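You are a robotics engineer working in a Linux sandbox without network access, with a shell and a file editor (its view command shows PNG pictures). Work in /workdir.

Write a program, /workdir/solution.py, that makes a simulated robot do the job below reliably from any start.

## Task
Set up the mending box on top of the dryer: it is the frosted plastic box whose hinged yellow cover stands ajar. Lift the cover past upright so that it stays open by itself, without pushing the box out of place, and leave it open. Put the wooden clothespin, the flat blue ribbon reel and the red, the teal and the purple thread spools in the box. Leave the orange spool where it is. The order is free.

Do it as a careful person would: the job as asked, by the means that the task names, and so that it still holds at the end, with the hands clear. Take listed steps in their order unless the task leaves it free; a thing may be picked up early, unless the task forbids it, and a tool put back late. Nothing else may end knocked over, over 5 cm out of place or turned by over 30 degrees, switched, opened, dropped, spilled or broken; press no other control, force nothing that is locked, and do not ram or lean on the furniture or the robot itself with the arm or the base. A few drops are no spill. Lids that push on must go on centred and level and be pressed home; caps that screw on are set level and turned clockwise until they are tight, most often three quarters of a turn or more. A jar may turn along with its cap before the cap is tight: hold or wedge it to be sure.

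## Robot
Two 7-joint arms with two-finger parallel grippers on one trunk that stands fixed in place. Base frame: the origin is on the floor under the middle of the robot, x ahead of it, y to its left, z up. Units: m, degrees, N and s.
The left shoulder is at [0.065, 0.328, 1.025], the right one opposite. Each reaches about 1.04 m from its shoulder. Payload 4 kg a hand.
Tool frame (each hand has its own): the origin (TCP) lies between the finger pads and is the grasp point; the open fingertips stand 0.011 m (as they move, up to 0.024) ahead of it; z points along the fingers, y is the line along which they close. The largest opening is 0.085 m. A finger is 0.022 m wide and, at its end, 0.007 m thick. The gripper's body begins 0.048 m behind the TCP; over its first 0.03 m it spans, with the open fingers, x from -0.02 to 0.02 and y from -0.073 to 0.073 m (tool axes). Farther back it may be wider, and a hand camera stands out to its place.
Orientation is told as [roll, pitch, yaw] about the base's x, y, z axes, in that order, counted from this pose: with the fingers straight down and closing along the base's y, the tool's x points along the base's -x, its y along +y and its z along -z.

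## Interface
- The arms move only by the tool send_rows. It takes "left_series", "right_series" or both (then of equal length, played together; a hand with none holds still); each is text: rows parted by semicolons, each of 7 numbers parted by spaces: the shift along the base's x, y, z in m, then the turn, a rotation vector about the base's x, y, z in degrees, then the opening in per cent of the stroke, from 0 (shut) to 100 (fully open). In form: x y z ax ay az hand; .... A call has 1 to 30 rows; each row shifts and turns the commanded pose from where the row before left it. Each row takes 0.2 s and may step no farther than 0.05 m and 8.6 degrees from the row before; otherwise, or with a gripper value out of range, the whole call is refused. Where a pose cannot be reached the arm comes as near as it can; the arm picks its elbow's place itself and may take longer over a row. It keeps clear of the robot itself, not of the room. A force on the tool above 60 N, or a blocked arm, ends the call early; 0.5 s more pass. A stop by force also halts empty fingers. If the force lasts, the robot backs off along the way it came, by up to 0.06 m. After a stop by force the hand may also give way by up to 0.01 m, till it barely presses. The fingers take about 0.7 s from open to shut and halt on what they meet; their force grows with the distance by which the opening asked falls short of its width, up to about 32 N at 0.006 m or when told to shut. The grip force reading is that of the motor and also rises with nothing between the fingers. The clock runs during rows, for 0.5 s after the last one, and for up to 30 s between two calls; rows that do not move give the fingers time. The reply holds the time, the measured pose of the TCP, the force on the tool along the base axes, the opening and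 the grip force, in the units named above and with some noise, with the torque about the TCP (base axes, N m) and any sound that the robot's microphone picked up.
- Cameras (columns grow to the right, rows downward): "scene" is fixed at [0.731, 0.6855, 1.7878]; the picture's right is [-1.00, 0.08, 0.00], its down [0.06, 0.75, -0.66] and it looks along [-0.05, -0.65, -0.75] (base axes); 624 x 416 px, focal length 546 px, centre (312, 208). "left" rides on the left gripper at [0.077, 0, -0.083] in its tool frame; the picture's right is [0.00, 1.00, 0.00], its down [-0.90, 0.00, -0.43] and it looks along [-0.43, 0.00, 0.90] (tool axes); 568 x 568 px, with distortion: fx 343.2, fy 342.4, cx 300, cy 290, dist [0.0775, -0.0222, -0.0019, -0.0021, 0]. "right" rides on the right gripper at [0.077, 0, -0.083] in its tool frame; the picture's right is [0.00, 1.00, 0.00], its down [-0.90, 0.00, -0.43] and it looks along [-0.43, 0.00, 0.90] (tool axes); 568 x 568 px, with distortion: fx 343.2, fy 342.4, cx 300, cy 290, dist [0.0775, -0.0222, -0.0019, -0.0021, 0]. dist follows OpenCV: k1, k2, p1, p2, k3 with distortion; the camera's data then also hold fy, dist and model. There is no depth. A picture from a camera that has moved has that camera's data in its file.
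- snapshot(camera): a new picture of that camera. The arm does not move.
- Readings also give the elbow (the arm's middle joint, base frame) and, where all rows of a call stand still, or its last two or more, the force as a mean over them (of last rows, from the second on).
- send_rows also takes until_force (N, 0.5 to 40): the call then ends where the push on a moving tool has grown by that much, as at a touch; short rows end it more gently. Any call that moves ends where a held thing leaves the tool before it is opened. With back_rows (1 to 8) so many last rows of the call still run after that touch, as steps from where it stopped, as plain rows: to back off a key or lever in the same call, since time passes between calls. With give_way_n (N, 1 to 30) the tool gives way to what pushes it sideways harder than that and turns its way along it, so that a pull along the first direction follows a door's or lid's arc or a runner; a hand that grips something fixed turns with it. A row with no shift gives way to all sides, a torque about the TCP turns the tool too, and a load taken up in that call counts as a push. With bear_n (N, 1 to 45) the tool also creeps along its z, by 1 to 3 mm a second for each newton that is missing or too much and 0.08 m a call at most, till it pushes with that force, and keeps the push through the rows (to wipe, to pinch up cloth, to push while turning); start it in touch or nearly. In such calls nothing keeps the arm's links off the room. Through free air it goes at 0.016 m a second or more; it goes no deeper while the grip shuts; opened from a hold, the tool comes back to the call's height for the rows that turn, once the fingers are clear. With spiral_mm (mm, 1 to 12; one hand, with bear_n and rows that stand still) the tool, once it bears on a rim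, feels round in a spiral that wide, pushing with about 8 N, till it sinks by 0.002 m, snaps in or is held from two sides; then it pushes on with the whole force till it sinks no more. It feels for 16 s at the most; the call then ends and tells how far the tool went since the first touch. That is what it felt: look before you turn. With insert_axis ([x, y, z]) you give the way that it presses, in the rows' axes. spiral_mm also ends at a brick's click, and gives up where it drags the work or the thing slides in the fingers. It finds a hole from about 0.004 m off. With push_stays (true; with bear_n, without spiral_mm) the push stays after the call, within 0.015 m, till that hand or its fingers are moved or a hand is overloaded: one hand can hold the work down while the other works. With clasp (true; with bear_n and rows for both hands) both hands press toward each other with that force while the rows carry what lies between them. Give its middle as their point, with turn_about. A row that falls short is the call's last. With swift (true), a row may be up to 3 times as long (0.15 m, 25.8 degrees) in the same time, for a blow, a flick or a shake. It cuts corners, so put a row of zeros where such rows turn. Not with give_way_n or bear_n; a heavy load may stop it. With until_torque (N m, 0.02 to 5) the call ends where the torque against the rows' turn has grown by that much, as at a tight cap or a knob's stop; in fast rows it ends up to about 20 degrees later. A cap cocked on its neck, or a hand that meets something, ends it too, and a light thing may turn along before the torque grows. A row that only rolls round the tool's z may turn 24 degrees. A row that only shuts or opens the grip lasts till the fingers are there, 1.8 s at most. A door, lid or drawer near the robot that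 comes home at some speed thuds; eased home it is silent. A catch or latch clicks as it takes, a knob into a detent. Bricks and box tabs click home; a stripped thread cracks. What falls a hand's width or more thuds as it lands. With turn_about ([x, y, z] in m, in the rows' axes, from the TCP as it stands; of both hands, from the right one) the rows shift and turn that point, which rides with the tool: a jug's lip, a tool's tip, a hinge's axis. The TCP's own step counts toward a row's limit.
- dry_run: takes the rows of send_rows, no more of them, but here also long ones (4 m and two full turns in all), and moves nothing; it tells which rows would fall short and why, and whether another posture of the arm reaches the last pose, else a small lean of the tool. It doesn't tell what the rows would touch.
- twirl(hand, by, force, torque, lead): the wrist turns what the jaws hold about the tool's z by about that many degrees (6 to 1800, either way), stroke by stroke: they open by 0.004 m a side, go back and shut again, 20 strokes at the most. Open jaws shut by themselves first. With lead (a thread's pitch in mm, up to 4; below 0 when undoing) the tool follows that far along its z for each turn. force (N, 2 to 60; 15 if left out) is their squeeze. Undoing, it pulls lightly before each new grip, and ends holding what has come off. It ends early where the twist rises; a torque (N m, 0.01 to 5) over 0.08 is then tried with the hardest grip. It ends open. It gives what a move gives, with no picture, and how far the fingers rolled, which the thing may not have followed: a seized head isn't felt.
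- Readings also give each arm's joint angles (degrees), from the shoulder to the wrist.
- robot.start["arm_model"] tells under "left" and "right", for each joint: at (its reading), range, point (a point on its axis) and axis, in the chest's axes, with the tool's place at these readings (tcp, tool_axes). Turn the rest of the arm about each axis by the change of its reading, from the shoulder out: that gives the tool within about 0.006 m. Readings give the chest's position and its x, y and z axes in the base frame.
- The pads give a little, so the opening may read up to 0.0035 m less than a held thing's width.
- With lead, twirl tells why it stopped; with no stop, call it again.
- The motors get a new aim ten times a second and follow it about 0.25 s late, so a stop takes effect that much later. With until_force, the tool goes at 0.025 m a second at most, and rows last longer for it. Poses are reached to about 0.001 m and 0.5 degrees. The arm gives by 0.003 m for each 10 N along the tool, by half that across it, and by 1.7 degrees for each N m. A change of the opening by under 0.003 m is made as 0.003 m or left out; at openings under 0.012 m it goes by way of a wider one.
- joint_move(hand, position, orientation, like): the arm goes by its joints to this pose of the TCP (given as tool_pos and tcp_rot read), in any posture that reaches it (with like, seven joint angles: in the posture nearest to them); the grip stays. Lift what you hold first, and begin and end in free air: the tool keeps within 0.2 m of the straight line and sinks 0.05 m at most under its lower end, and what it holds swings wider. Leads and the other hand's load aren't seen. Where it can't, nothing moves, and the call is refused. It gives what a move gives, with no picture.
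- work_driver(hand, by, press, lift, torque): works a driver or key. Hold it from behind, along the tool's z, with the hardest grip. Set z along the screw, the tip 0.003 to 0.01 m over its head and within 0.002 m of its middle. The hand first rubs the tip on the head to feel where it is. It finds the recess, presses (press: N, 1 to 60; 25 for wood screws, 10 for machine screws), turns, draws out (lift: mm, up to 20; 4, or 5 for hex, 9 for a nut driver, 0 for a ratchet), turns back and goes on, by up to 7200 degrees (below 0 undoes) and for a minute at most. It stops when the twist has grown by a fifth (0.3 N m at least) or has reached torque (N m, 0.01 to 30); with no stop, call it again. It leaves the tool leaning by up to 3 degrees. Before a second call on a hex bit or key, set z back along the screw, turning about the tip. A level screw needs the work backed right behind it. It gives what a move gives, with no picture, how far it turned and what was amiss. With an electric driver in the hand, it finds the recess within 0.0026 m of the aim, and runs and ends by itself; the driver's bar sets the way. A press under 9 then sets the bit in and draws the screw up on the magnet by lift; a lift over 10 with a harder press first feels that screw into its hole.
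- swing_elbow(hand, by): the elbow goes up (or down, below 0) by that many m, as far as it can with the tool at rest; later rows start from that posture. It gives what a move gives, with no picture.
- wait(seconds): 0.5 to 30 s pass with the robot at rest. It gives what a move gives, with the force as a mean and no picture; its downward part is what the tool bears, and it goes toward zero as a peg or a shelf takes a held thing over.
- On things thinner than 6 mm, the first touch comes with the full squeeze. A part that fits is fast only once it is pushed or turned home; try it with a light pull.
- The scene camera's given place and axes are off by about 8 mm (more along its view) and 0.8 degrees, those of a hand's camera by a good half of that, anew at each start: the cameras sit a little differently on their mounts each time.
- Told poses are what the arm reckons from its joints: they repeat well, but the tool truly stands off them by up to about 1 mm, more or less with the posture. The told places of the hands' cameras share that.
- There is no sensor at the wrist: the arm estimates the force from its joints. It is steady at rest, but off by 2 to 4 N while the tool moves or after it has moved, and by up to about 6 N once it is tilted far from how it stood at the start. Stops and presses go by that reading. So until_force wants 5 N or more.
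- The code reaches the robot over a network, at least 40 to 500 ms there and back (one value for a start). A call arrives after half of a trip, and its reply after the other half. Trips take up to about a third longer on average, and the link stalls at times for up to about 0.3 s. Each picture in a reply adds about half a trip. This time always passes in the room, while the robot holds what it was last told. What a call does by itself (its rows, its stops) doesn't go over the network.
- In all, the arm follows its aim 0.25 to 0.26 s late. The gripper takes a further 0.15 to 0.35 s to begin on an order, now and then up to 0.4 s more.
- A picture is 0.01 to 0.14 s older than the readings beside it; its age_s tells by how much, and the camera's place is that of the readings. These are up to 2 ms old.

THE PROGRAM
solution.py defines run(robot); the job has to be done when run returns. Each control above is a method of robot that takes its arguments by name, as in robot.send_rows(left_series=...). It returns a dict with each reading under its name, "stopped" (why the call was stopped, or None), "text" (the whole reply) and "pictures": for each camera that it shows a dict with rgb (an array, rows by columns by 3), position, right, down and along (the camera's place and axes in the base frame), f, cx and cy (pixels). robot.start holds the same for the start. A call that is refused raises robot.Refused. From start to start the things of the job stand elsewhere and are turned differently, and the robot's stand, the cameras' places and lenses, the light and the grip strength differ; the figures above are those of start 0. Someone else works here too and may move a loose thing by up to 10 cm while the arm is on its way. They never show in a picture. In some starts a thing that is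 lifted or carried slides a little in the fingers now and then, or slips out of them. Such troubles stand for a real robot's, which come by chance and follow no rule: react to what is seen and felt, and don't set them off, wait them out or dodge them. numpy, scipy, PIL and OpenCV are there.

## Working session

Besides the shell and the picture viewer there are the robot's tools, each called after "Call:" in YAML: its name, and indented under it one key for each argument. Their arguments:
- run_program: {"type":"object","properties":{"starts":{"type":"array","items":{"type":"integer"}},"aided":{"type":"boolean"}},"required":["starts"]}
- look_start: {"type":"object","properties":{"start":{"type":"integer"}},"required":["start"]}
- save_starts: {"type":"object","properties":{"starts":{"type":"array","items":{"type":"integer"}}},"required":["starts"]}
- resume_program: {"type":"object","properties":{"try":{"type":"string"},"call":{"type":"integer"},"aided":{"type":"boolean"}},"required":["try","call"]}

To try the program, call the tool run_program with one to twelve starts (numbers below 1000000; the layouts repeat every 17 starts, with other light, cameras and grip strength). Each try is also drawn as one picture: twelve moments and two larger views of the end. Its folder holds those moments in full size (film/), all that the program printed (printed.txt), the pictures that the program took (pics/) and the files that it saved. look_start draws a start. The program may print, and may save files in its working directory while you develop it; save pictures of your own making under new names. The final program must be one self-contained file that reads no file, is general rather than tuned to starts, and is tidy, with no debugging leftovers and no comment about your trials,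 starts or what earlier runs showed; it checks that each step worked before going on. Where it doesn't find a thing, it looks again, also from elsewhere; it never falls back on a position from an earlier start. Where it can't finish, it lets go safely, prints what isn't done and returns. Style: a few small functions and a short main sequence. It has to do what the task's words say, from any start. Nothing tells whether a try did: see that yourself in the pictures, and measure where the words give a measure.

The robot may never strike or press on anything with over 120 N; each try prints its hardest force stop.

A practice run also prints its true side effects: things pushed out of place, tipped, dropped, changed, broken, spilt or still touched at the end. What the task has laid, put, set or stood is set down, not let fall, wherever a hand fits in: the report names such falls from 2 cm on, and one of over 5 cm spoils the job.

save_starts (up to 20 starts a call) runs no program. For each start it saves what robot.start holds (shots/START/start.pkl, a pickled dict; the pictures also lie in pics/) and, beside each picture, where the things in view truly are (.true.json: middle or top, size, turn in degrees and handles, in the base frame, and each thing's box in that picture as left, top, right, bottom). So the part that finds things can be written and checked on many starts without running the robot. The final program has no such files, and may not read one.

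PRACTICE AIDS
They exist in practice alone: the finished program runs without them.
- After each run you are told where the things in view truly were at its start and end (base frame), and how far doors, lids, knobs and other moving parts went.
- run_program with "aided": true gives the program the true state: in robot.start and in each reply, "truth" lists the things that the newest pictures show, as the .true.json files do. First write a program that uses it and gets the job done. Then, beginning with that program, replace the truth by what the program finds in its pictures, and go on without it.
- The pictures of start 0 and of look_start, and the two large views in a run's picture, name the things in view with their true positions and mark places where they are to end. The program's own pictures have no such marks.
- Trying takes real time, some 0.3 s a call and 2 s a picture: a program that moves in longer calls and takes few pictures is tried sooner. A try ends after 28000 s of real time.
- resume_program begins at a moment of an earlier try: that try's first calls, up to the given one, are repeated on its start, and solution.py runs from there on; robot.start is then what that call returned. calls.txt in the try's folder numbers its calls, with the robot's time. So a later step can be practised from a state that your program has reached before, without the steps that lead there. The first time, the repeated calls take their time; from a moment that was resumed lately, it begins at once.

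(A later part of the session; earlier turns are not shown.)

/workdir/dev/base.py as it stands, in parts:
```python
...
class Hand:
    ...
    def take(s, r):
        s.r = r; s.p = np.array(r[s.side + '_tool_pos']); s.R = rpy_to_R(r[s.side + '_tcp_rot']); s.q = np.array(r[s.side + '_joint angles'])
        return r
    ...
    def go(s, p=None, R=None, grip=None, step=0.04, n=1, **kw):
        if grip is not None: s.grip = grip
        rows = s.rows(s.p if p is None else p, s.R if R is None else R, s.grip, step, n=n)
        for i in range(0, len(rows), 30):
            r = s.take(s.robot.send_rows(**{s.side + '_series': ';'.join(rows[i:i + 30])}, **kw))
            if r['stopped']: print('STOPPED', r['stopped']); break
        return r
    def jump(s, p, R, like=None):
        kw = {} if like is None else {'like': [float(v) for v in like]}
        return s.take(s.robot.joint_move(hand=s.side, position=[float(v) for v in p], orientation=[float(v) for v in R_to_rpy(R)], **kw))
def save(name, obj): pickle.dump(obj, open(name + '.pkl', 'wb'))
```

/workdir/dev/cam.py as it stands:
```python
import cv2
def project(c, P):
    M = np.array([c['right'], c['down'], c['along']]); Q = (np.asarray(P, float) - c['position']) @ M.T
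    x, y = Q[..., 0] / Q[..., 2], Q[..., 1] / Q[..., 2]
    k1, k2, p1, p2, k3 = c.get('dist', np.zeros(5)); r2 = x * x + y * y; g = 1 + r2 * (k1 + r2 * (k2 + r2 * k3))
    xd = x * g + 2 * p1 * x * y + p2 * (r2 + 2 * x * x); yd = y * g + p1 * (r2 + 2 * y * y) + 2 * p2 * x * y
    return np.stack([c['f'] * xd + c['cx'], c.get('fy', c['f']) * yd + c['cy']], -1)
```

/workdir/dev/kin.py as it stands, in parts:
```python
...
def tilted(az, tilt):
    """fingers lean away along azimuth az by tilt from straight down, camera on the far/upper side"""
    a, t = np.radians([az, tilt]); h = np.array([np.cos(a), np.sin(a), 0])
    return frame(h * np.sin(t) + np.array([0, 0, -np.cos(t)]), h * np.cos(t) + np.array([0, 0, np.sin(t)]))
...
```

View /workdir/dev/z.png

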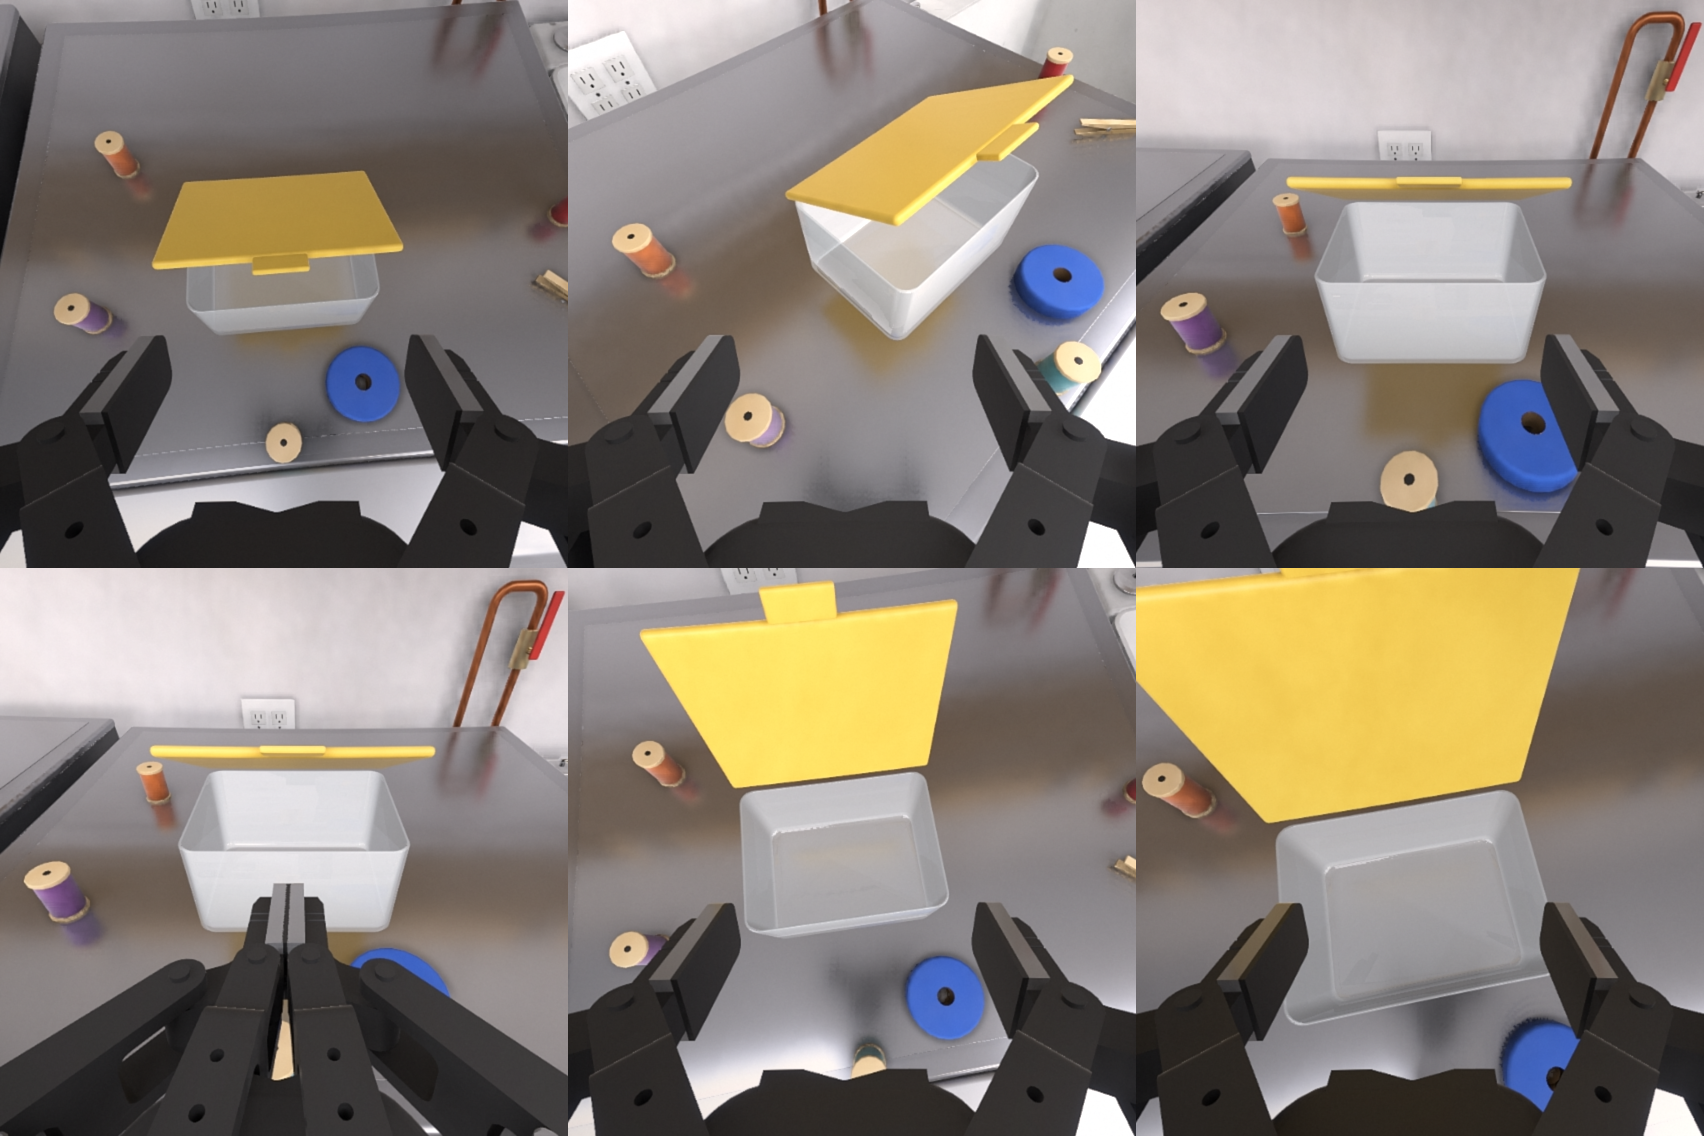

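```bash
cd /workdir
cat > dev/t.py <<'EOF'
import sys; sys.path.insert(0,'/workdir/dev')
from kin import *
exec(open('/workdir/dev/cam.py').read())
import pickle
from scipy.ndimage import map_coordinates
np.set_printoptions(precision=4, suppress=True)
sh=pickle.load(open('/workdir/runs/004_start0/shots.pkl','rb'))
def rays(c,uv):
    K=np.array([[c['f'],0,c['cx']],[0,c.get('fy',c['f']),c['cy']],[0,0,1]])
    n=cv2.undistortPointsIter(np.array(uv,float).reshape(-1,1,2),K,np.array(c.get('dist',np.zeros(5)),float),None,None,(3,20,1e-9)).reshape(-1,2)
    d=np.c_[n,np.ones(len(n))]; return d/np.linalg.norm(d,axis=1)[:,None]
def outline(rgb):
    f=rgb.astype(float); y=(np.minimum(f[...,0],f[...,1]*1.25)-f[...,2])
    s=y/(f.max(-1)+10)
    m=((s>0.42)&(y>80)).astype('uint8')
    n,l,st,_=cv2.connectedComponentsWithStats(m); m=(l==1+np.argmax(st[1:,4])).astype('uint8')
    c=max(cv2.findContours(m,cv2.RETR_EXTERNAL,cv2.CHAIN_APPROX_NONE)[0],key=len)[:,0].astype(float)
    t=np.roll(c,-3,0)-np.roll(c,3,0); nn=np.c_[-t[:,1],t[:,0]]; nn/=np.linalg.norm(nn,axis=1)[:,None]+1e-9
    k=np.linspace(-3,3,25); P=c[:,None]+k[None,:,None]*nn[:,None]
    v=map_coordinates(y,[P[...,1],P[...,0]],order=1,mode='nearest')
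    g=np.abs(np.diff(v,axis=1))**2; o=(g*(k[1:]+k[:-1])/2).sum(1)/(g.sum(1)+1e-9)
    c2=c+o[:,None]*nn
    return c2[(c>3).all(1)&(c<564).all(1)][::2]
V=[]
for k in [0,1,2,13,14,15]:
    c=sh[k]['pictures']['left']; V.append((c,rays(c,outline(c['rgb'])),0 if k<5 else 1))
def segd(o,d,a,b):
    e=b-a; w=a-o; ep=e-(d@e)[:,None]*d; wp=w-(d@w)[:,None]*d
    t=np.clip(-(ep*wp).sum(1)/(ep*ep).sum(1),0,1); return np.linalg.norm(wp+t[:,None]*ep,axis=1)
def cam(c,x):
    M=np.array([c['right'],c['down'],c['along']]).T
    return c['position']+M@x[:3], M@Rot.from_rotvec(x[3:6]).as_matrix()
def res(x):
    out=[]; W,s0,s1,r,tw,ts,tr,tn=x[6:14]
    for c,d,st in V:
        o,M=cam(c,x); D=d@M.T
        bx,by,yaw,a=(0.85,0.12,0,np.radians(28.8)) if st==0 else (*x[14:17],np.radians(100.3))
        v=np.array([np.cos(yaw),np.sin(yaw),0]); u=np.array([-v[1],v[0],0]); piv=np.array([bx,by,1.074])+0.062*v
        e=-v*np.cos(a)+np.array([0,0,np.sin(a)]); n=v*np.sin(a)+np.array([0,0,np.cos(a)])
        q=[piv+e*s+u*w for s,w in ((s0,-W),(s1,-W),(s1,W),(s0,W))]
        d1=np.min([segd(o,D,q[i],q[(i+1)%4]) for i in range(4)],0)-r
        q=[piv+e*s+u*w+n*tn for s,w in ((s1,-tw),(ts,-tw),(ts,tw),(s1,tw))]
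        d2=np.min([segd(o,D,q[i],q[i+1]) for i in range(3)],0)-tr
        out.append(np.where(abs(d1)<abs(d2),d1,d2)*1000)
    return np.concatenate(out)
x0=np.r_[np.zeros(6),0.079,0.003,0.121,0.003,0.016,0.138,0.002,0,0.865,0.123,-0.035]
for sc in (5,1,0.3):
    r=least_squares(res,x0,loss='soft_l1' if sc>1 else 'cauchy',f_scale=sc,x_scale=0.001); x0=r.x
print(x0[:3],np.degrees(x0[3:6]),x0[6:14],x0[14:],np.median(abs(r.fun)))
pickle.dump(x0[:6],open('/workdir/dev/cal0.pkl','wb'))
def fixed(c):
    o,M=cam(c,x0); return dict(c,position=o,right=M[:,0],down=M[:,1],along=M[:,2])
def rect(c,cx,cy,z,hx,hy,S):
    yy,xx=np.meshgrid(np.arange(hy,-hy,-1/S),np.arange(hx,-hx,-1/S))
    yaw=x0[16] if cx==x0[14] else 0
    P=np.stack([cx+xx*np.cos(yaw)-yy*np.sin(yaw),cy+xx*np.sin(yaw)+yy*np.cos(yaw),0*xx+z],-1); uv=project(fixed(c),P).astype('float32')
    im=cv2.remap(c['rgb'],uv[...,0],uv[...,1],cv2.INTER_CUBIC)
    for a in np.arange(-0.1,0.1,0.01):
        i=int(round((hx-a)*S)); j=int(round((hy-a)*S))
        if 0<=i<im.shape[0]: im[i,::4]=(255,0,0)
        if 0<=j<im.shape[1]: im[::4,j]=(255,0,0)
    return im
P=lambda k: sh[k]['pictures']['left']
a=rect(P(14),x0[14],x0[15],1.07,0.07,0.09,4000); b=rect(P(14),x0[14],x0[15],0.982,0.07,0.09,4000)
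c=[rect(P(2),0.73,0.052,1.0,0.04,0.045,4000),rect(P(0),0.73,0.052,1.0,0.04,0.045,4000),rect(P(2),0.819,0.317,1.024,0.02,0.0225,8000),rect(P(3),0.819,0.317,0.982,0.02,0.0225,8000)]
cv2.imwrite('/workdir/dev/z.png',np.vstack([np.hstack([a[:560,:720],b[:560,:720]]),np.hstack([i[:320,:360] for i in c])])[...,::-1])
EOF
python3 dev/t.py
```

```text
[ 0.0049  0.002  -0.0031] [-0.3633 -0.086  -0.068 ] [ 0.0807 -0.0009  0.1221  0.0009  0.0178  0.1359  0.0008  0.0004] [ 0.8646  0.1219 -0.0316] 0.1342973630439903
```

View /workdir/dev/z.png

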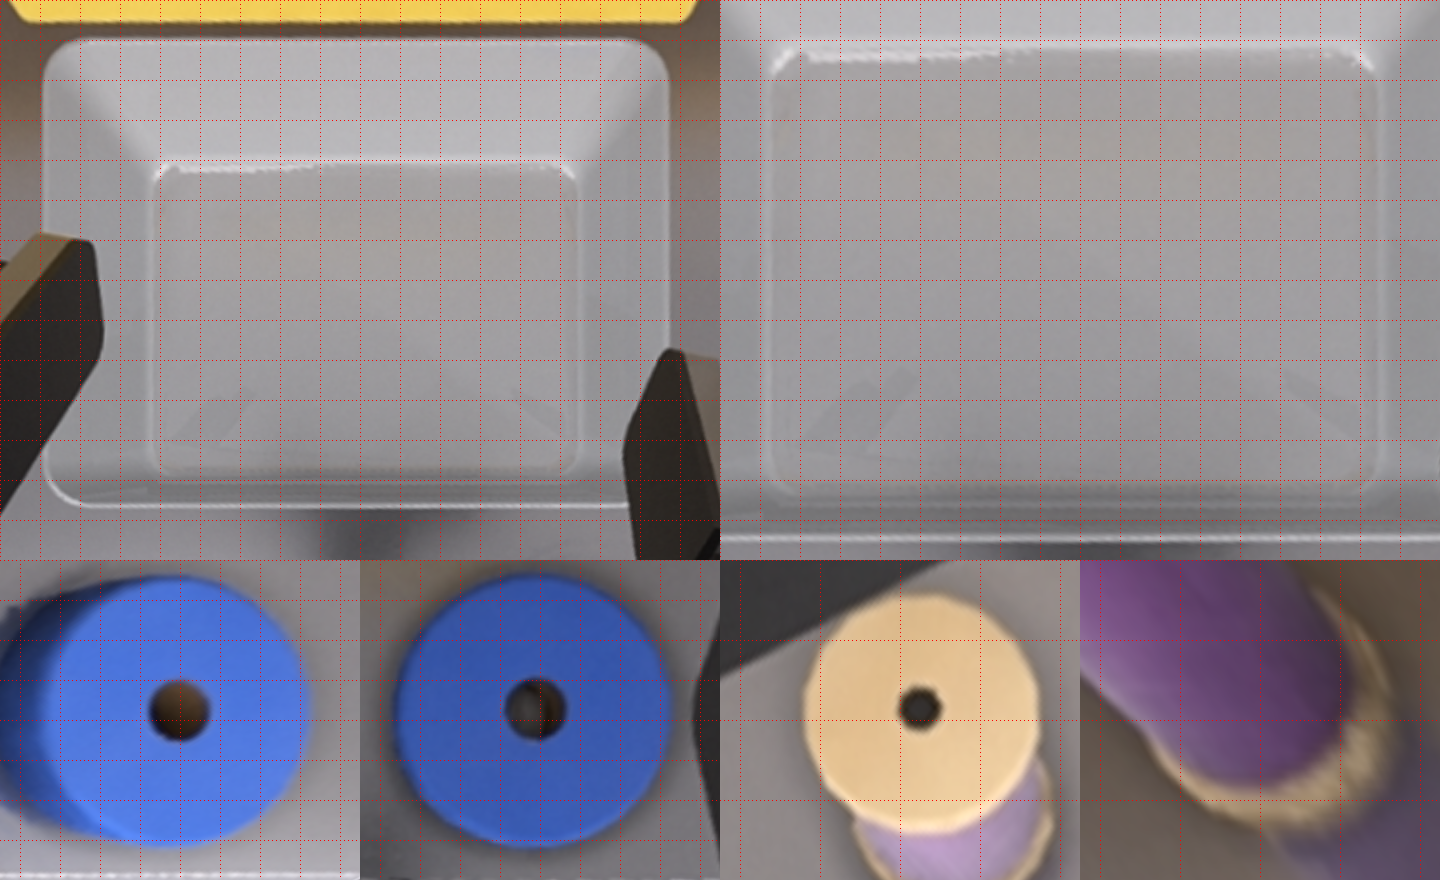

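```bash
cd /workdir && cat > dev/geo.py <<'EOF'
import numpy as np
from scipy.spatial.transform import Rotation as Rot
from functools import lru_cache
from kin import tilted
TABLE=0.98; UP=np.array([0,0,1.])
def span(a,b,step=0.005): return np.linspace(a,b,int(np.ceil(abs(b-a)/step))+1)
def block(x,y,z,step=0.005):
    g=np.stack(np.meshgrid(span(*x,step),span(*y,step),span(*z,step),indexing='ij'),-1)
    keep=np.ones(g.shape[:3],bool); keep[1:-1,1:-1,1:-1]=False
    return g[keep]
def link(a,b,hx,r=0.006):
    a,b=np.array(a),np.array(b); L=np.linalg.norm(b-a); e=(b-a)/L
    p=block((-hx,hx),(-r,r),(-r*.8,L+r*.8))
    return np.c_[p[:,0],a[0]+p[:,2]*e[0]+p[:,1]*e[1],a[1]+p[:,2]*e[1]-p[:,1]*e[0]]
def tube(r,z,step=0.006):
    a,zz=np.meshgrid(span(0,2*np.pi,step/r),span(*z,step)); return np.c_[r*np.cos(a.ravel()),r*np.sin(a.ravel()),zz.ravel()]
def tip_z(w): return np.sqrt(0.0575**2-(w/2-0.0055)**2)-0.033
@lru_cache(64)
def hand_points(w):
    h,tip=w/2,tip_z(w); t=np.arcsin((0.037)/0.0575)-np.arcsin((h-0.0055)/0.0575)
    crank=(0.0306+0.0315*np.cos(t)+0.0038*np.sin(t),-0.0835+0.0315*np.sin(t)-0.0038*np.cos(t))
    inner,outer=(h+0.0077,tip-0.0445),(h+0.0257,tip-0.051)
    f=np.vstack([block((-.011,.011),(h,h+.007),(tip-.0375,tip)),block((-.008,.008),(h+.007,h+.012),(tip-.04,tip-.006)),
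      link(inner,outer,.0135),link(outer,crank,.0135),link(crank,(.0306,-.0835),.008),link((.0132,-.0775),inner,.0195)])
    body=[block((-.02,.02),(-.025,.025),(-.104,-.05)),block((-.016,.016),(-.042,.042),(-.104,-.075)),block((-.056,.038),(-.018,.018),(-.122,-.083)),
      tube(.039,(-.15,-.102)),tube(.047,(-.36,-.15),.009),block((.04,.101),(-.013,.013),(-.12,-.083),.006),block((.04,.08),(-.048,.048),(-.175,-.137),.008)]
    return np.vstack([f,f*[1,-1,1],*body])
def underside(P,cell=0.004):
    k=np.round(P[:,:2]/cell).astype(int); k=k[:,0]*4096+k[:,1]; o=np.lexsort((P[:,2],k))
    return P[o][np.r_[True,np.diff(k[o])!=0]]
def heights(xy,box,things,m):
    x,y,yaw,ang=box; c,s=np.cos(yaw),np.sin(yaw); v=(xy[...,0]-x)*c+(xy[...,1]-y)*s; u=-(xy[...,0]-x)*s+(xy[...,1]-y)*c
    a,b=abs(v)-0.048,abs(u)-0.068; d=np.hypot(np.maximum(a,0),np.maximum(b,0))+np.minimum(np.maximum(a,b),0)-0.012
    H=np.where(d<0,0.003,0.); H=np.where((d<m)&(d>-0.003-m),0.09+m*.7,H)
    for r,hw in ((0.125,0.082),(0.14,0.018)):
        q=m+0.003; e=-r*np.cos(ang); lo,hi=min(e,0)-q,max(e,0)+q
        top=0.094+np.minimum(abs(v-0.062)*abs(np.tan(ang))+q/abs(np.cos(ang)),r*np.sin(ang)+q)
        H=np.where((v-0.062>lo)&(v-0.062<hi)&(abs(u)<hw+m),np.maximum(H,top),H)
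    for (px,py,r,top) in things:
        H=np.where(np.hypot(xy[...,0]-px,xy[...,1]-py)<r+m,np.maximum(H,top+m*.7),H)
    return H+TABLE
class Relief:
    C=0.002; N=500
    def __init__(s,c,box,things,m):
        s.o=np.array(c[:2])-s.C*s.N/2; g=np.stack(np.meshgrid(np.arange(s.N),np.arange(s.N),indexing='ij'),-1)*s.C+s.o
        s.H=heights(g,box,things,m).astype('float32').ravel()
    def lowest(s,P,spots):
        P=underside(P[P[:,2]<0.25]); i=np.round(P[:,:2]/s.C).astype(int)@[s.N,1]; j=np.round((spots[:,:2]-s.o)/s.C).astype(int)@[s.N,1]
        return (s.H[j[:,None]+i]-P[:,2].astype('float32')).max(1)
def reach(side,p,R):
    w=p-0.3095*R[:,2]-[0.06,0.33*side,1.025]
    return np.linalg.norm(w,axis=-1)
BOXES={'A':(0.85,0.12,0),'C':(0.85,0.07,0),'D':(0.863,0.014,-np.pi/4),'E':(0.792,0.014,-np.pi/4),'F':(0.863,0.085,-np.pi/4),'B':(0.55,0.57,0)}
EOF
cat > dev/t.py <<'EOF'
import sys; sys.path.insert(0,'/workdir/dev')
from geo import *
import cv2,time
rows=[]
for name,side in [('A',1),('C',1),('D',1),('E',1),('F',1),('C',-1),('D',-1),('E',-1)]:
  b=BOXES[name]; box=(*b,np.radians(120)); rel=Relief(b,box,[],0.003); row=[]
  ev=np.array([np.cos(b[2]),np.sin(b[2]),0]); eu=np.array([-ev[1],ev[0],0])
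  az0=np.degrees(np.arctan2(b[1]-0.33*side,b[0]-0.06))
  for kind,r,h,w,gz,leans in [('spool',.015,.044,.036,.034,[0]),('spool',.015,.044,.036,.034,[-12,0,12]),('reel',.035,.02,.076,.012,[0]),('reel',.035,.02,.076,.012,[-20,-10,0,10,20])]:
    vv,uu=np.meshgrid(np.arange(.056,-.057,-.004),np.arange(.076,-.077,-.004),indexing='ij')
    ok=(abs(vv)<=.055-r)&(abs(uu)<=.075-r); S=np.array([b[0],b[1],0])+vv[ok][:,None]*ev+uu[ok][:,None]*eu
    best=np.full(len(S),9.)
    for az in az0+np.arange(-50,51,10):
      for th in range(22,56,3):
        for ln in leans:
          R1=tilted(az,th); hd=np.array([np.cos(np.radians(az)),np.sin(np.radians(az)),0]); Q=Rot.from_rotvec(hd*np.radians(ln)).as_matrix(); R=Q@R1
          tcp=Q@(UP*(gz-h/2)-R1[:,2]*(tip_z(2*r)-0.008))   # from the thing's centre
          cz=TABLE+.003+h/2*np.cos(np.radians(ln))+r*abs(np.sin(np.radians(ln)))
          if reach(side,S+UP*cz+tcp,R).min()>0.738: continue
          z=np.maximum(rel.lowest(hand_points(w)@R.T+tcp,S),cz)
          f=np.where(reach(side,S+z[:,None]*UP+tcp,R)<0.738,z-(TABLE+.003+h/2),9)
          best=np.minimum(best,f)
    im=np.full(vv.shape+(3,),255,'uint8'); col=np.array([[0,160,0],[120,220,120],[255,255,0],[255,160,0],[255,0,0],[90,90,90]])
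    im[ok]=col[np.searchsorted([.004,.009,.014,.019,.03],best)]
    im=cv2.copyMakeBorder(cv2.resize(im,None,fx=5,fy=5,interpolation=0),2,2,2,2,0); cv2.putText(im,f'{name}{side} {kind} {max(leans)}',(5,140),0,.45,(0,0,255)); row.append(im)
  rows.append(np.hstack(row))
cv2.imwrite('/workdir/dev/z.png',np.vstack(rows)[...,::-1])
EOF
time python3 dev/t.py
```

```text
real	0m15.889s
user	0m15.978s
sys	0m0.079s
```

View /workdir/dev/z.png

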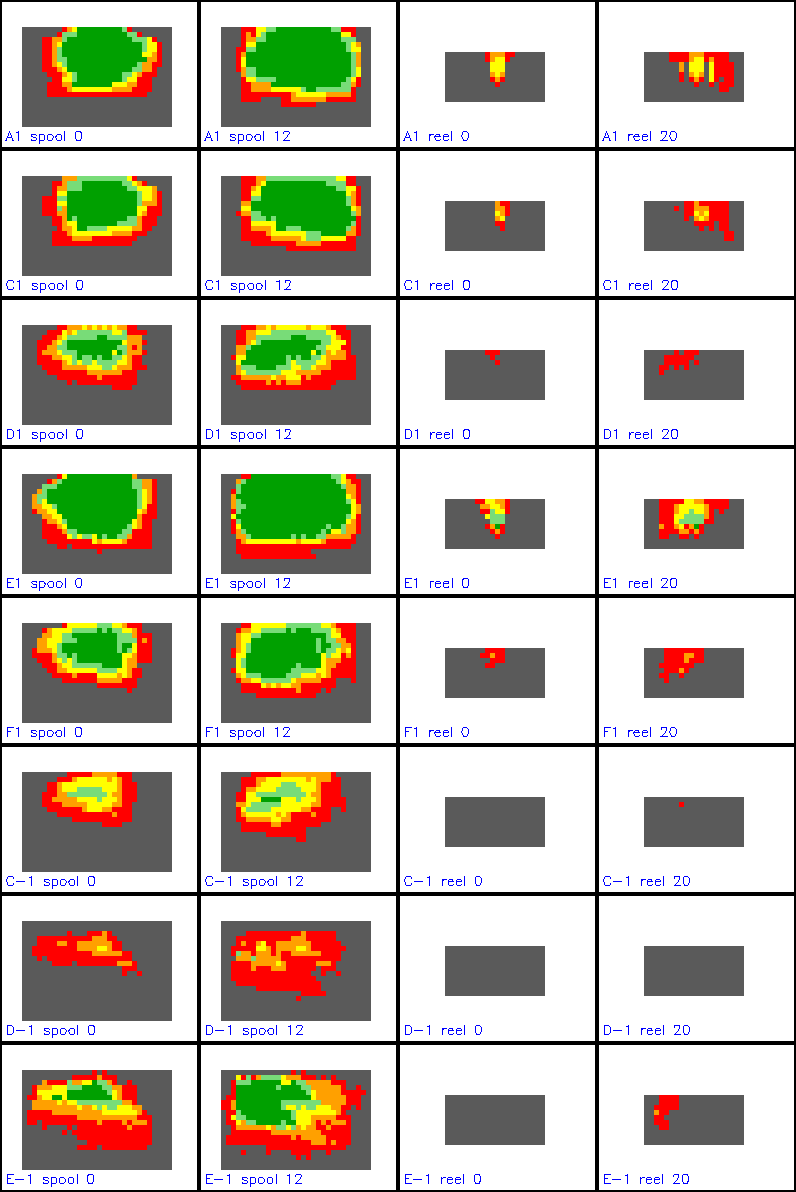

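```bash
cd /workdir
cat > dev/lay.py <<'EOF'
import json, numpy as np
def layout(s):
    T=json.load(open(f'/workdir/shots/{s}/pics/000_scene.true.json'))['things']
    b=[t for t in T if t['name']=='freezer box'][0]; yaw=np.radians(b['yaw']+90); b=(b['centre'][0],b['centre'][1],yaw)
    out={}
    for n,t in zip(['purple','red','teal'],[t for t in T if t['name']=='thread spool']): out[n]=(*t['centre'][:2],0)
    for t in T:
        if t['name']=='ribbon reel': out['reel']=(*t['centre'][:2],0)
        if t['name']=='clothespin': out['pin']=(*t['centre'][:2],np.radians(t['yaw']+90))
    out['orange']=(b[0]+.16*np.cos(yaw)-.18*np.sin(yaw),b[1]+.16*np.sin(yaw)+.18*np.cos(yaw),0)
    return b,out
EOF
cat > dev/t.py <<'EOF'
import sys; sys.path.insert(0,'/workdir/dev')
from geo import *
from lay import layout
def discs(n,t):
    if n=='pin': return [(t[0]+k*np.cos(t[2]),t[1]+k*np.sin(t[2]),.007,.016) for k in np.linspace(-.03,.03,7)]
    return [(t[0],t[1],.035,.02)] if n=='reel' else [(t[0],t[1],.015,.044)]
for s in range(17):
    b,T=layout(s); line=f'{s:2d} '
    for n,t in T.items():
        if n=='orange': continue
        others=[d for k,v in T.items() if k!=n for d in discs(k,v)]
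        w,op,cz={'reel':(.07,.085,.008),'pin':(.009,.03,.003)}.get(n,(.03,.048,.031))
        line+=f'| {n}: '
        for ang in (28.8,120):
            rel=Relief(t,(*b,np.radians(ang)),others,0.004); res=[]
            for side in (1,-1):
                az0=np.degrees(np.arctan2(t[1]-0.33*side,t[0]-0.06)); short=9; thmin=None
                azs=az0+np.arange(-45,46,5) if n!='pin' else [np.degrees(t[2])+k for k in (0,180)]
                for th in range(0,75,2):
                    for az in azs:
                        R=tilted(az,th); p=np.array([t[0],t[1],TABLE+cz])-R@[-.011,0,tip_z(w)]
                        if reach(side,p,R)>0.738: continue
                        z=max(rel.lowest(hand_points(o)@R.T,p[None])[0] for o in (op,w)); short=min(short,z-p[2])
                        if z<=p[2] and thmin is None: thmin=th
                    if thmin is not None: break
                res.append(str(thmin) if thmin is not None else ('-' if short>1 else f'x{short*1000:.0f}'))
            line+='/'.join(res)+' '
    print(line)
EOF
time python3 dev/t.py
```

```text
 0 | purple: 18/60 18/60 | red: 60/32 60/32 | teal: 0/22 0/22 | pin: -/18 -/18 | reel: 10/20 10/18 
 1 | purple: 12/- 12/- | red: 0/28 0/28 | teal: 22/72 0/70 | pin: 0/48 0/48 | reel: 16/48 16/48 
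 2 | purple: 0/36 0/36 | red: 28/12 28/12 | teal: 28/- 28/- | pin: 0/26 0/26 | reel: 52/44 52/44 
 3 | purple: 22/60 22/60 | red: 22/26 16/22 | teal: 10/14 10/14 | pin: 0/26 0/26 | reel: -/46 -/46 
 4 | purple: 18/44 18/44 | red: 50/16 50/16 | teal: x90/x112 x39/x48 | pin: -/0 -/0 | reel: 38/8 38/8 
 5 | purple: 32/62 32/62 | red: 42/18 42/18 | teal: 60/x58 60/x112 | pin: 0/28 0/28 | reel: x5/18 x5/18 
 6 | purple: x59/60 x150/x147 | red: 30/10 30/10 | teal: 8/34 8/34 | pin: 0/26 0/16 | reel: 56/10 56/10 
 7 | purple: 8/30 6/30 | red: 26/12 26/12 | teal: 38/- 38/- | pin: x81/x81 x48/x48 | reel: -/60 -/60 
 8 | purple: 26/70 26/70 | red: 50/34 46/34 | teal: 10/46 10/46 | pin: 48/24 48/24 | reel: -/40 -/40 
 9 | purple: x63/x65 x183/x175 | red: 26/12 26/12 | teal: 28/x73 28/x27 | pin: 60/60 50/50 | reel: 52/24 52/24 
10 | purple: 44/x87 40/x49 | red: 22/4 22/4 | teal: 10/22 8/22 | reel: 58/38 58/38 
11 | purple: 26/56 26/56 | red: 0/0 0/0 | teal: 12/24 8/24 | pin: 8/0 8/0 | reel: 64/24 64/24 
12 | purple: 14/56 14/56 | red: 48/28 46/28 | teal: 18/50 18/50 | pin: 30/38 8/38 | reel: x11/38 x11/38 
13 | purple: x58/52 x157/x157 | red: 0/0 0/0 | teal: 30/52 10/36 | pin: 0/0 0/0 | reel: 8/0 8/0 
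14 | purple: 20/56 20/56 | red: 14/0 14/0 | teal: x66/x52 x170/x182 | reel: 62/38 62/38 
15 | purple: 52/x131 50/x40 | red: 20/14 20/14 | teal: 8/22 8/22 | pin: 26/0 26/0 | reel: 62/10 62/10 
16 | purple: 40/- 40/- | red: 20/2 20/2 | teal: 28/x107 26/70 | pin: 66/34 66/34 | reel: 48/14 48/14 
real	0m18.809s
user	0m18.502s
sys	0m0.409s
```

```bash
cd /workdir && cat >> dev/geo.py <<'EOF'
def slab(q,half): 
    d=np.abs(q)-half; return np.linalg.norm(np.maximum(d,0),axis=-1)+np.minimum(d.max(-1),0)
def box_dist(P,box,solid=True):
    x,y,yaw,ang=box; c,s=np.cos(yaw),np.sin(yaw); v=(P[...,0]-x)*c+(P[...,1]-y)*s; u=-(P[...,0]-x)*s+(P[...,1]-y)*c; z=P[...,2]-TABLE
    d=slab(np.stack([v,u,z],-1),[.06,.08,.09])
    e=-(v-.062)*np.cos(ang)+(z-.094)*np.sin(ang); n=(v-.062)*np.sin(ang)+(z-.094)*np.cos(ang)
    d=np.minimum(d,slab(np.stack([e-.062,u,n],-1),[.062,.082,.003]))
    d=np.minimum(d,slab(np.stack([e-.13,u,n],-1),[.01,.018,.002]))
    return np.minimum(d,z+0.002)
EOF
cat > dev/t.py <<'EOF'
import sys; sys.path.insert(0,'/workdir/dev')
from geo import *
from lay import layout
rng=np.random.default_rng(0)
def study(s,n,side,ang,rho,t=None):
    b,T=layout(s); t=t or T[n]; box=(*b,np.radians(ang)); T.pop(n,None)
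    w,op=(.009,.022) if n=='pin' else (.03,.04)
    P=np.vstack([hand_points(op)[::3],hand_points(w)[1::6]])
    az0=np.degrees(np.arctan2(t[1]-0.33*side,t[0]-0.06))
    def ev(X):
        R=np.array([tilted(a,b_)@Rot.from_rotvec([0,0,np.radians(c)]).as_matrix() for a,b_,c in X[:,:3]])
        con=np.c_[np.clip(X[:,3],-.008,.008),0*X[:,3],np.full(len(X),tip_z(w)-.003)]
        if n=='pin':
            ax=np.array([np.cos(t[2]),np.sin(t[2]),0]); g=np.array([t[0],t[1],TABLE+.009])+np.clip(X[:,4],-.028,.028)[:,None]*ax
            mis=np.maximum(np.degrees(np.arcsin(abs(R[:,:,1]@ax)))-20,0)
        else: g=np.array([t[0],t[1],TABLE])+np.clip(X[:,4]+.03,.015,.039)[:,None]*UP; mis=0
        p=g-np.einsum('nij,nj->ni',R,con)
        W=p[:,None]+np.einsum('nij,kj->nki',R,P); d=box_dist(W,box).min(1)
        for k,o in T.items():
            if k!='pin': r,h=(.035,.02) if k=='reel' else (.015,.044); d=np.minimum(d,np.maximum(np.hypot(W[...,0]-o[0],W[...,1]-o[1])-r,W[...,2]-TABLE-h).min(1))
        rc=np.linalg.norm(p-0.3095*R[:,:,2]-[0.06,0.33*side,1.025],axis=1); ro=np.degrees(np.arcsin(abs(R[:,2,1])))
        return d-10*np.maximum(rc-.739,0)-.01*np.maximum(ro-rho,0)-.01*mis,ro
    best=(-9,)
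    for a0 in (-30,0,30):
      mu=np.array([az0+a0,55,0,0,0.]); sd=np.array([12,10,rho+2,.006,.015])
      for it in range(14):
        X=mu+sd*rng.standard_normal((70,5)); f,ro=ev(X); o=np.argsort(-f)[:12]; mu=X[o].mean(0); sd=.6*X[o].std(0)+.45*sd
        if f[o[0]]>best[0]: best=(f[o[0]],X[o[0]],ro[o[0]])
    return f'{best[0]*1000:5.1f}(az{best[1][0]-az0:+.0f} t{best[1][1]:.0f} r{best[2]:.0f})'
for s,n,sides,angs in [(4,'teal',[1],[28.8,120]),(6,'purple',[1,-1],[28.8]),(7,'pin',[-1],[28.8,120]),(9,'purple',[1,-1],[0,28.8]),(14,'teal',[1,-1],[0,28.8])]:
    for side in sides:
        for ang in angs: print(s,n,side,ang,[study(s,n,side,ang,rho) for rho in (3,20,40)],flush=True)
EOF
time python3 dev/t.py
```

```text
4 teal 1 28.8 ['  2.5(az-47 t82 r3)', '  4.0(az-47 t81 r20)', ' 10.3(az-43 t70 r40)']
4 teal 1 120 ['  2.6(az-47 t82 r2)', '  3.1(az-46 t75 r19)', ' 12.3(az-16 t45 r40)']
6 purple 1 28.8 ['  1.0(az-25 t68 r3)', '  5.6(az-26 t69 r19)', '  6.9(az-27 t72 r34)']
6 purple -1 28.8 [' 31.3(az+28 t69 r0)', ' 31.8(az+28 t70 r9)', ' 31.7(az+28 t70 r7)']
7 pin -1 28.8 [' 10.0(az-9 t47 r0)', ' 10.0(az-8 t47 r0)', ' 10.0(az-9 t47 r0)']
7 pin -1 120 [' 10.0(az-9 t47 r0)', ' 10.0(az-9 t47 r0)', ' 10.0(az-8 t47 r0)']
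9 purple 1 0 ['-19.6(az-0 t51 r0)', '-19.7(az-1 t51 r0)', '-17.6(az-6 t51 r36)']
9 purple 1 28.8 ['-19.7(az-1 t51 r0)', '-19.7(az-1 t51 r0)', '-18.2(az-5 t51 r36)']
9 purple -1 0 ['-17.2(az+15 t62 r3)', '-13.0(az+23 t67 r20)', ' -9.5(az+26 t73 r38)']
9 purple -1 28.8 ['-17.1(az+14 t62 r3)', '-12.7(az+24 t69 r19)', ' -9.7(az+26 t73 r38)']
14 teal 1 0 ['-19.8(az-1 t51 r0)', '-19.8(az+1 t51 r0)', '-16.4(az+8 t51 r39)']
14 teal 1 28.8 ['-19.8(az-0 t51 r0)', '-19.7(az-0 t51 r0)', '-17.1(az+7 t51 r38)']
14 teal -1 0 ['  8.6(az+35 t81 r1)', '  7.9(az+34 t81 r0)', ' 13.3(az+32 t78 r40)']
14 teal -1 28.8 ['  8.9(az+35 t82 r0)', '  8.7(az+35 t81 r1)', ' 12.5(az+33 t80 r38)']
real	2m8.848s
user	1m55.864s
sys	0m13.003s
```

```bash
cd /workdir
cat > dev/e3.py <<'EOF'
def run(robot):
    L = Hand(robot, 'left'); shots = []
    def snap(h):
        s = robot.snapshot(camera=h.side); s['reading'] = {k: v for k, v in h.r.items() if k != 'pictures'}; shots.append(s); return s
    lid = [t for t in robot.start['truth'] if 'lid' in t['name']][0]
    piv = np.array(lid['pivot']); u = np.array(lid['axis']); u /= np.linalg.norm(u); v = np.cross(u, [0, 0, 1]); up = np.array([0, 0, 1.])
    yaw = np.degrees(np.arctan2(v[1], v[0])); az = np.degrees(np.arctan2(piv[1] - .33, piv[0] - .06))
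    L.jump([0.65, 0.33, 1.25], tilted(0, 40), like=[0, 11, 0, 70, 0, 59, 0])
    for da, th in ((-25, 50), (25, 50), (0, 62)):
        R = tilted(az + da, th); look = R @ [-.43, 0, .9]
        L.go(piv - 0.06 * v - look * 0.27 - R @ [.077, 0, -.083], R); snap(L)
    R = tilted((az + yaw) / 2, 72)
    def at(a):
        r = np.interp(a, [28, 70, 120], [0.112, 0.131, 0.127]); a = np.radians(a)
        n = v * np.sin(a) + up * np.cos(a)
        return piv + r * (-v * np.cos(a) + up * np.sin(a)) - n * 0.003 - R[:, 2] * 0.024 - R[:, 0] * 0.011
    L.go(at(23) - R[:, 2] * 0.06, R, grip=0); L.go(at(23), R, step=0.015)
    out = []
    for a0, a1 in ((23, 50), (50, 75), (75, 118)):
        rows = [' '.join(f'{x:.5f}' for x in [*(at(b + (a1 - a0) / 14) - at(b)), 0, 0, 0, 0]) for b in np.linspace(a0, a1, 15)[:-1]]
        L.take(robot.send_rows(left_series=';'.join(rows)))
        s = snap(L); out.append(([t['now'] for t in s['truth'] if 'lid' in t['name']], [t['centre'][:2] for t in s['truth'] if t['name'] == 'freezer box']))
    print(out)
    L.go(L.p - R[:, 2] * 0.1, grip=100)
    for da, th in ((-20, 45), (15, 40)):
        R = tilted(az + da, th); look = R @ [-.43, 0, .9]
        L.go(piv - 0.03 * v - look * 0.27 - R @ [.077, 0, -.083], R); snap(L)
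    R = tilted(20, 60); d = np.array([np.cos(.35) * np.cos(.45), np.sin(.35) * np.cos(.45), np.sin(.45)]); out = []
    for l in (0.70, 0.73, 0.736, 0.739, 0.741):
        p = np.array([.06, .33, 1.025]) + d * l + R[:, 2] * 0.3095; t0 = L.r['time_s']
        L.go(p, R); out.append((l, round(np.linalg.norm(L.p - p) * 1000, 1), round(np.degrees(Rot.from_matrix(L.R @ R.T).magnitude()), 1), L.q[3].item(), L.r['stopped']))
    print(str(out).replace('np.float64', ''))
    save('shots', shots)
EOF
cat dev/kin.py dev/base.py dev/e3.py > solution.py
```

```text
(no output)
```

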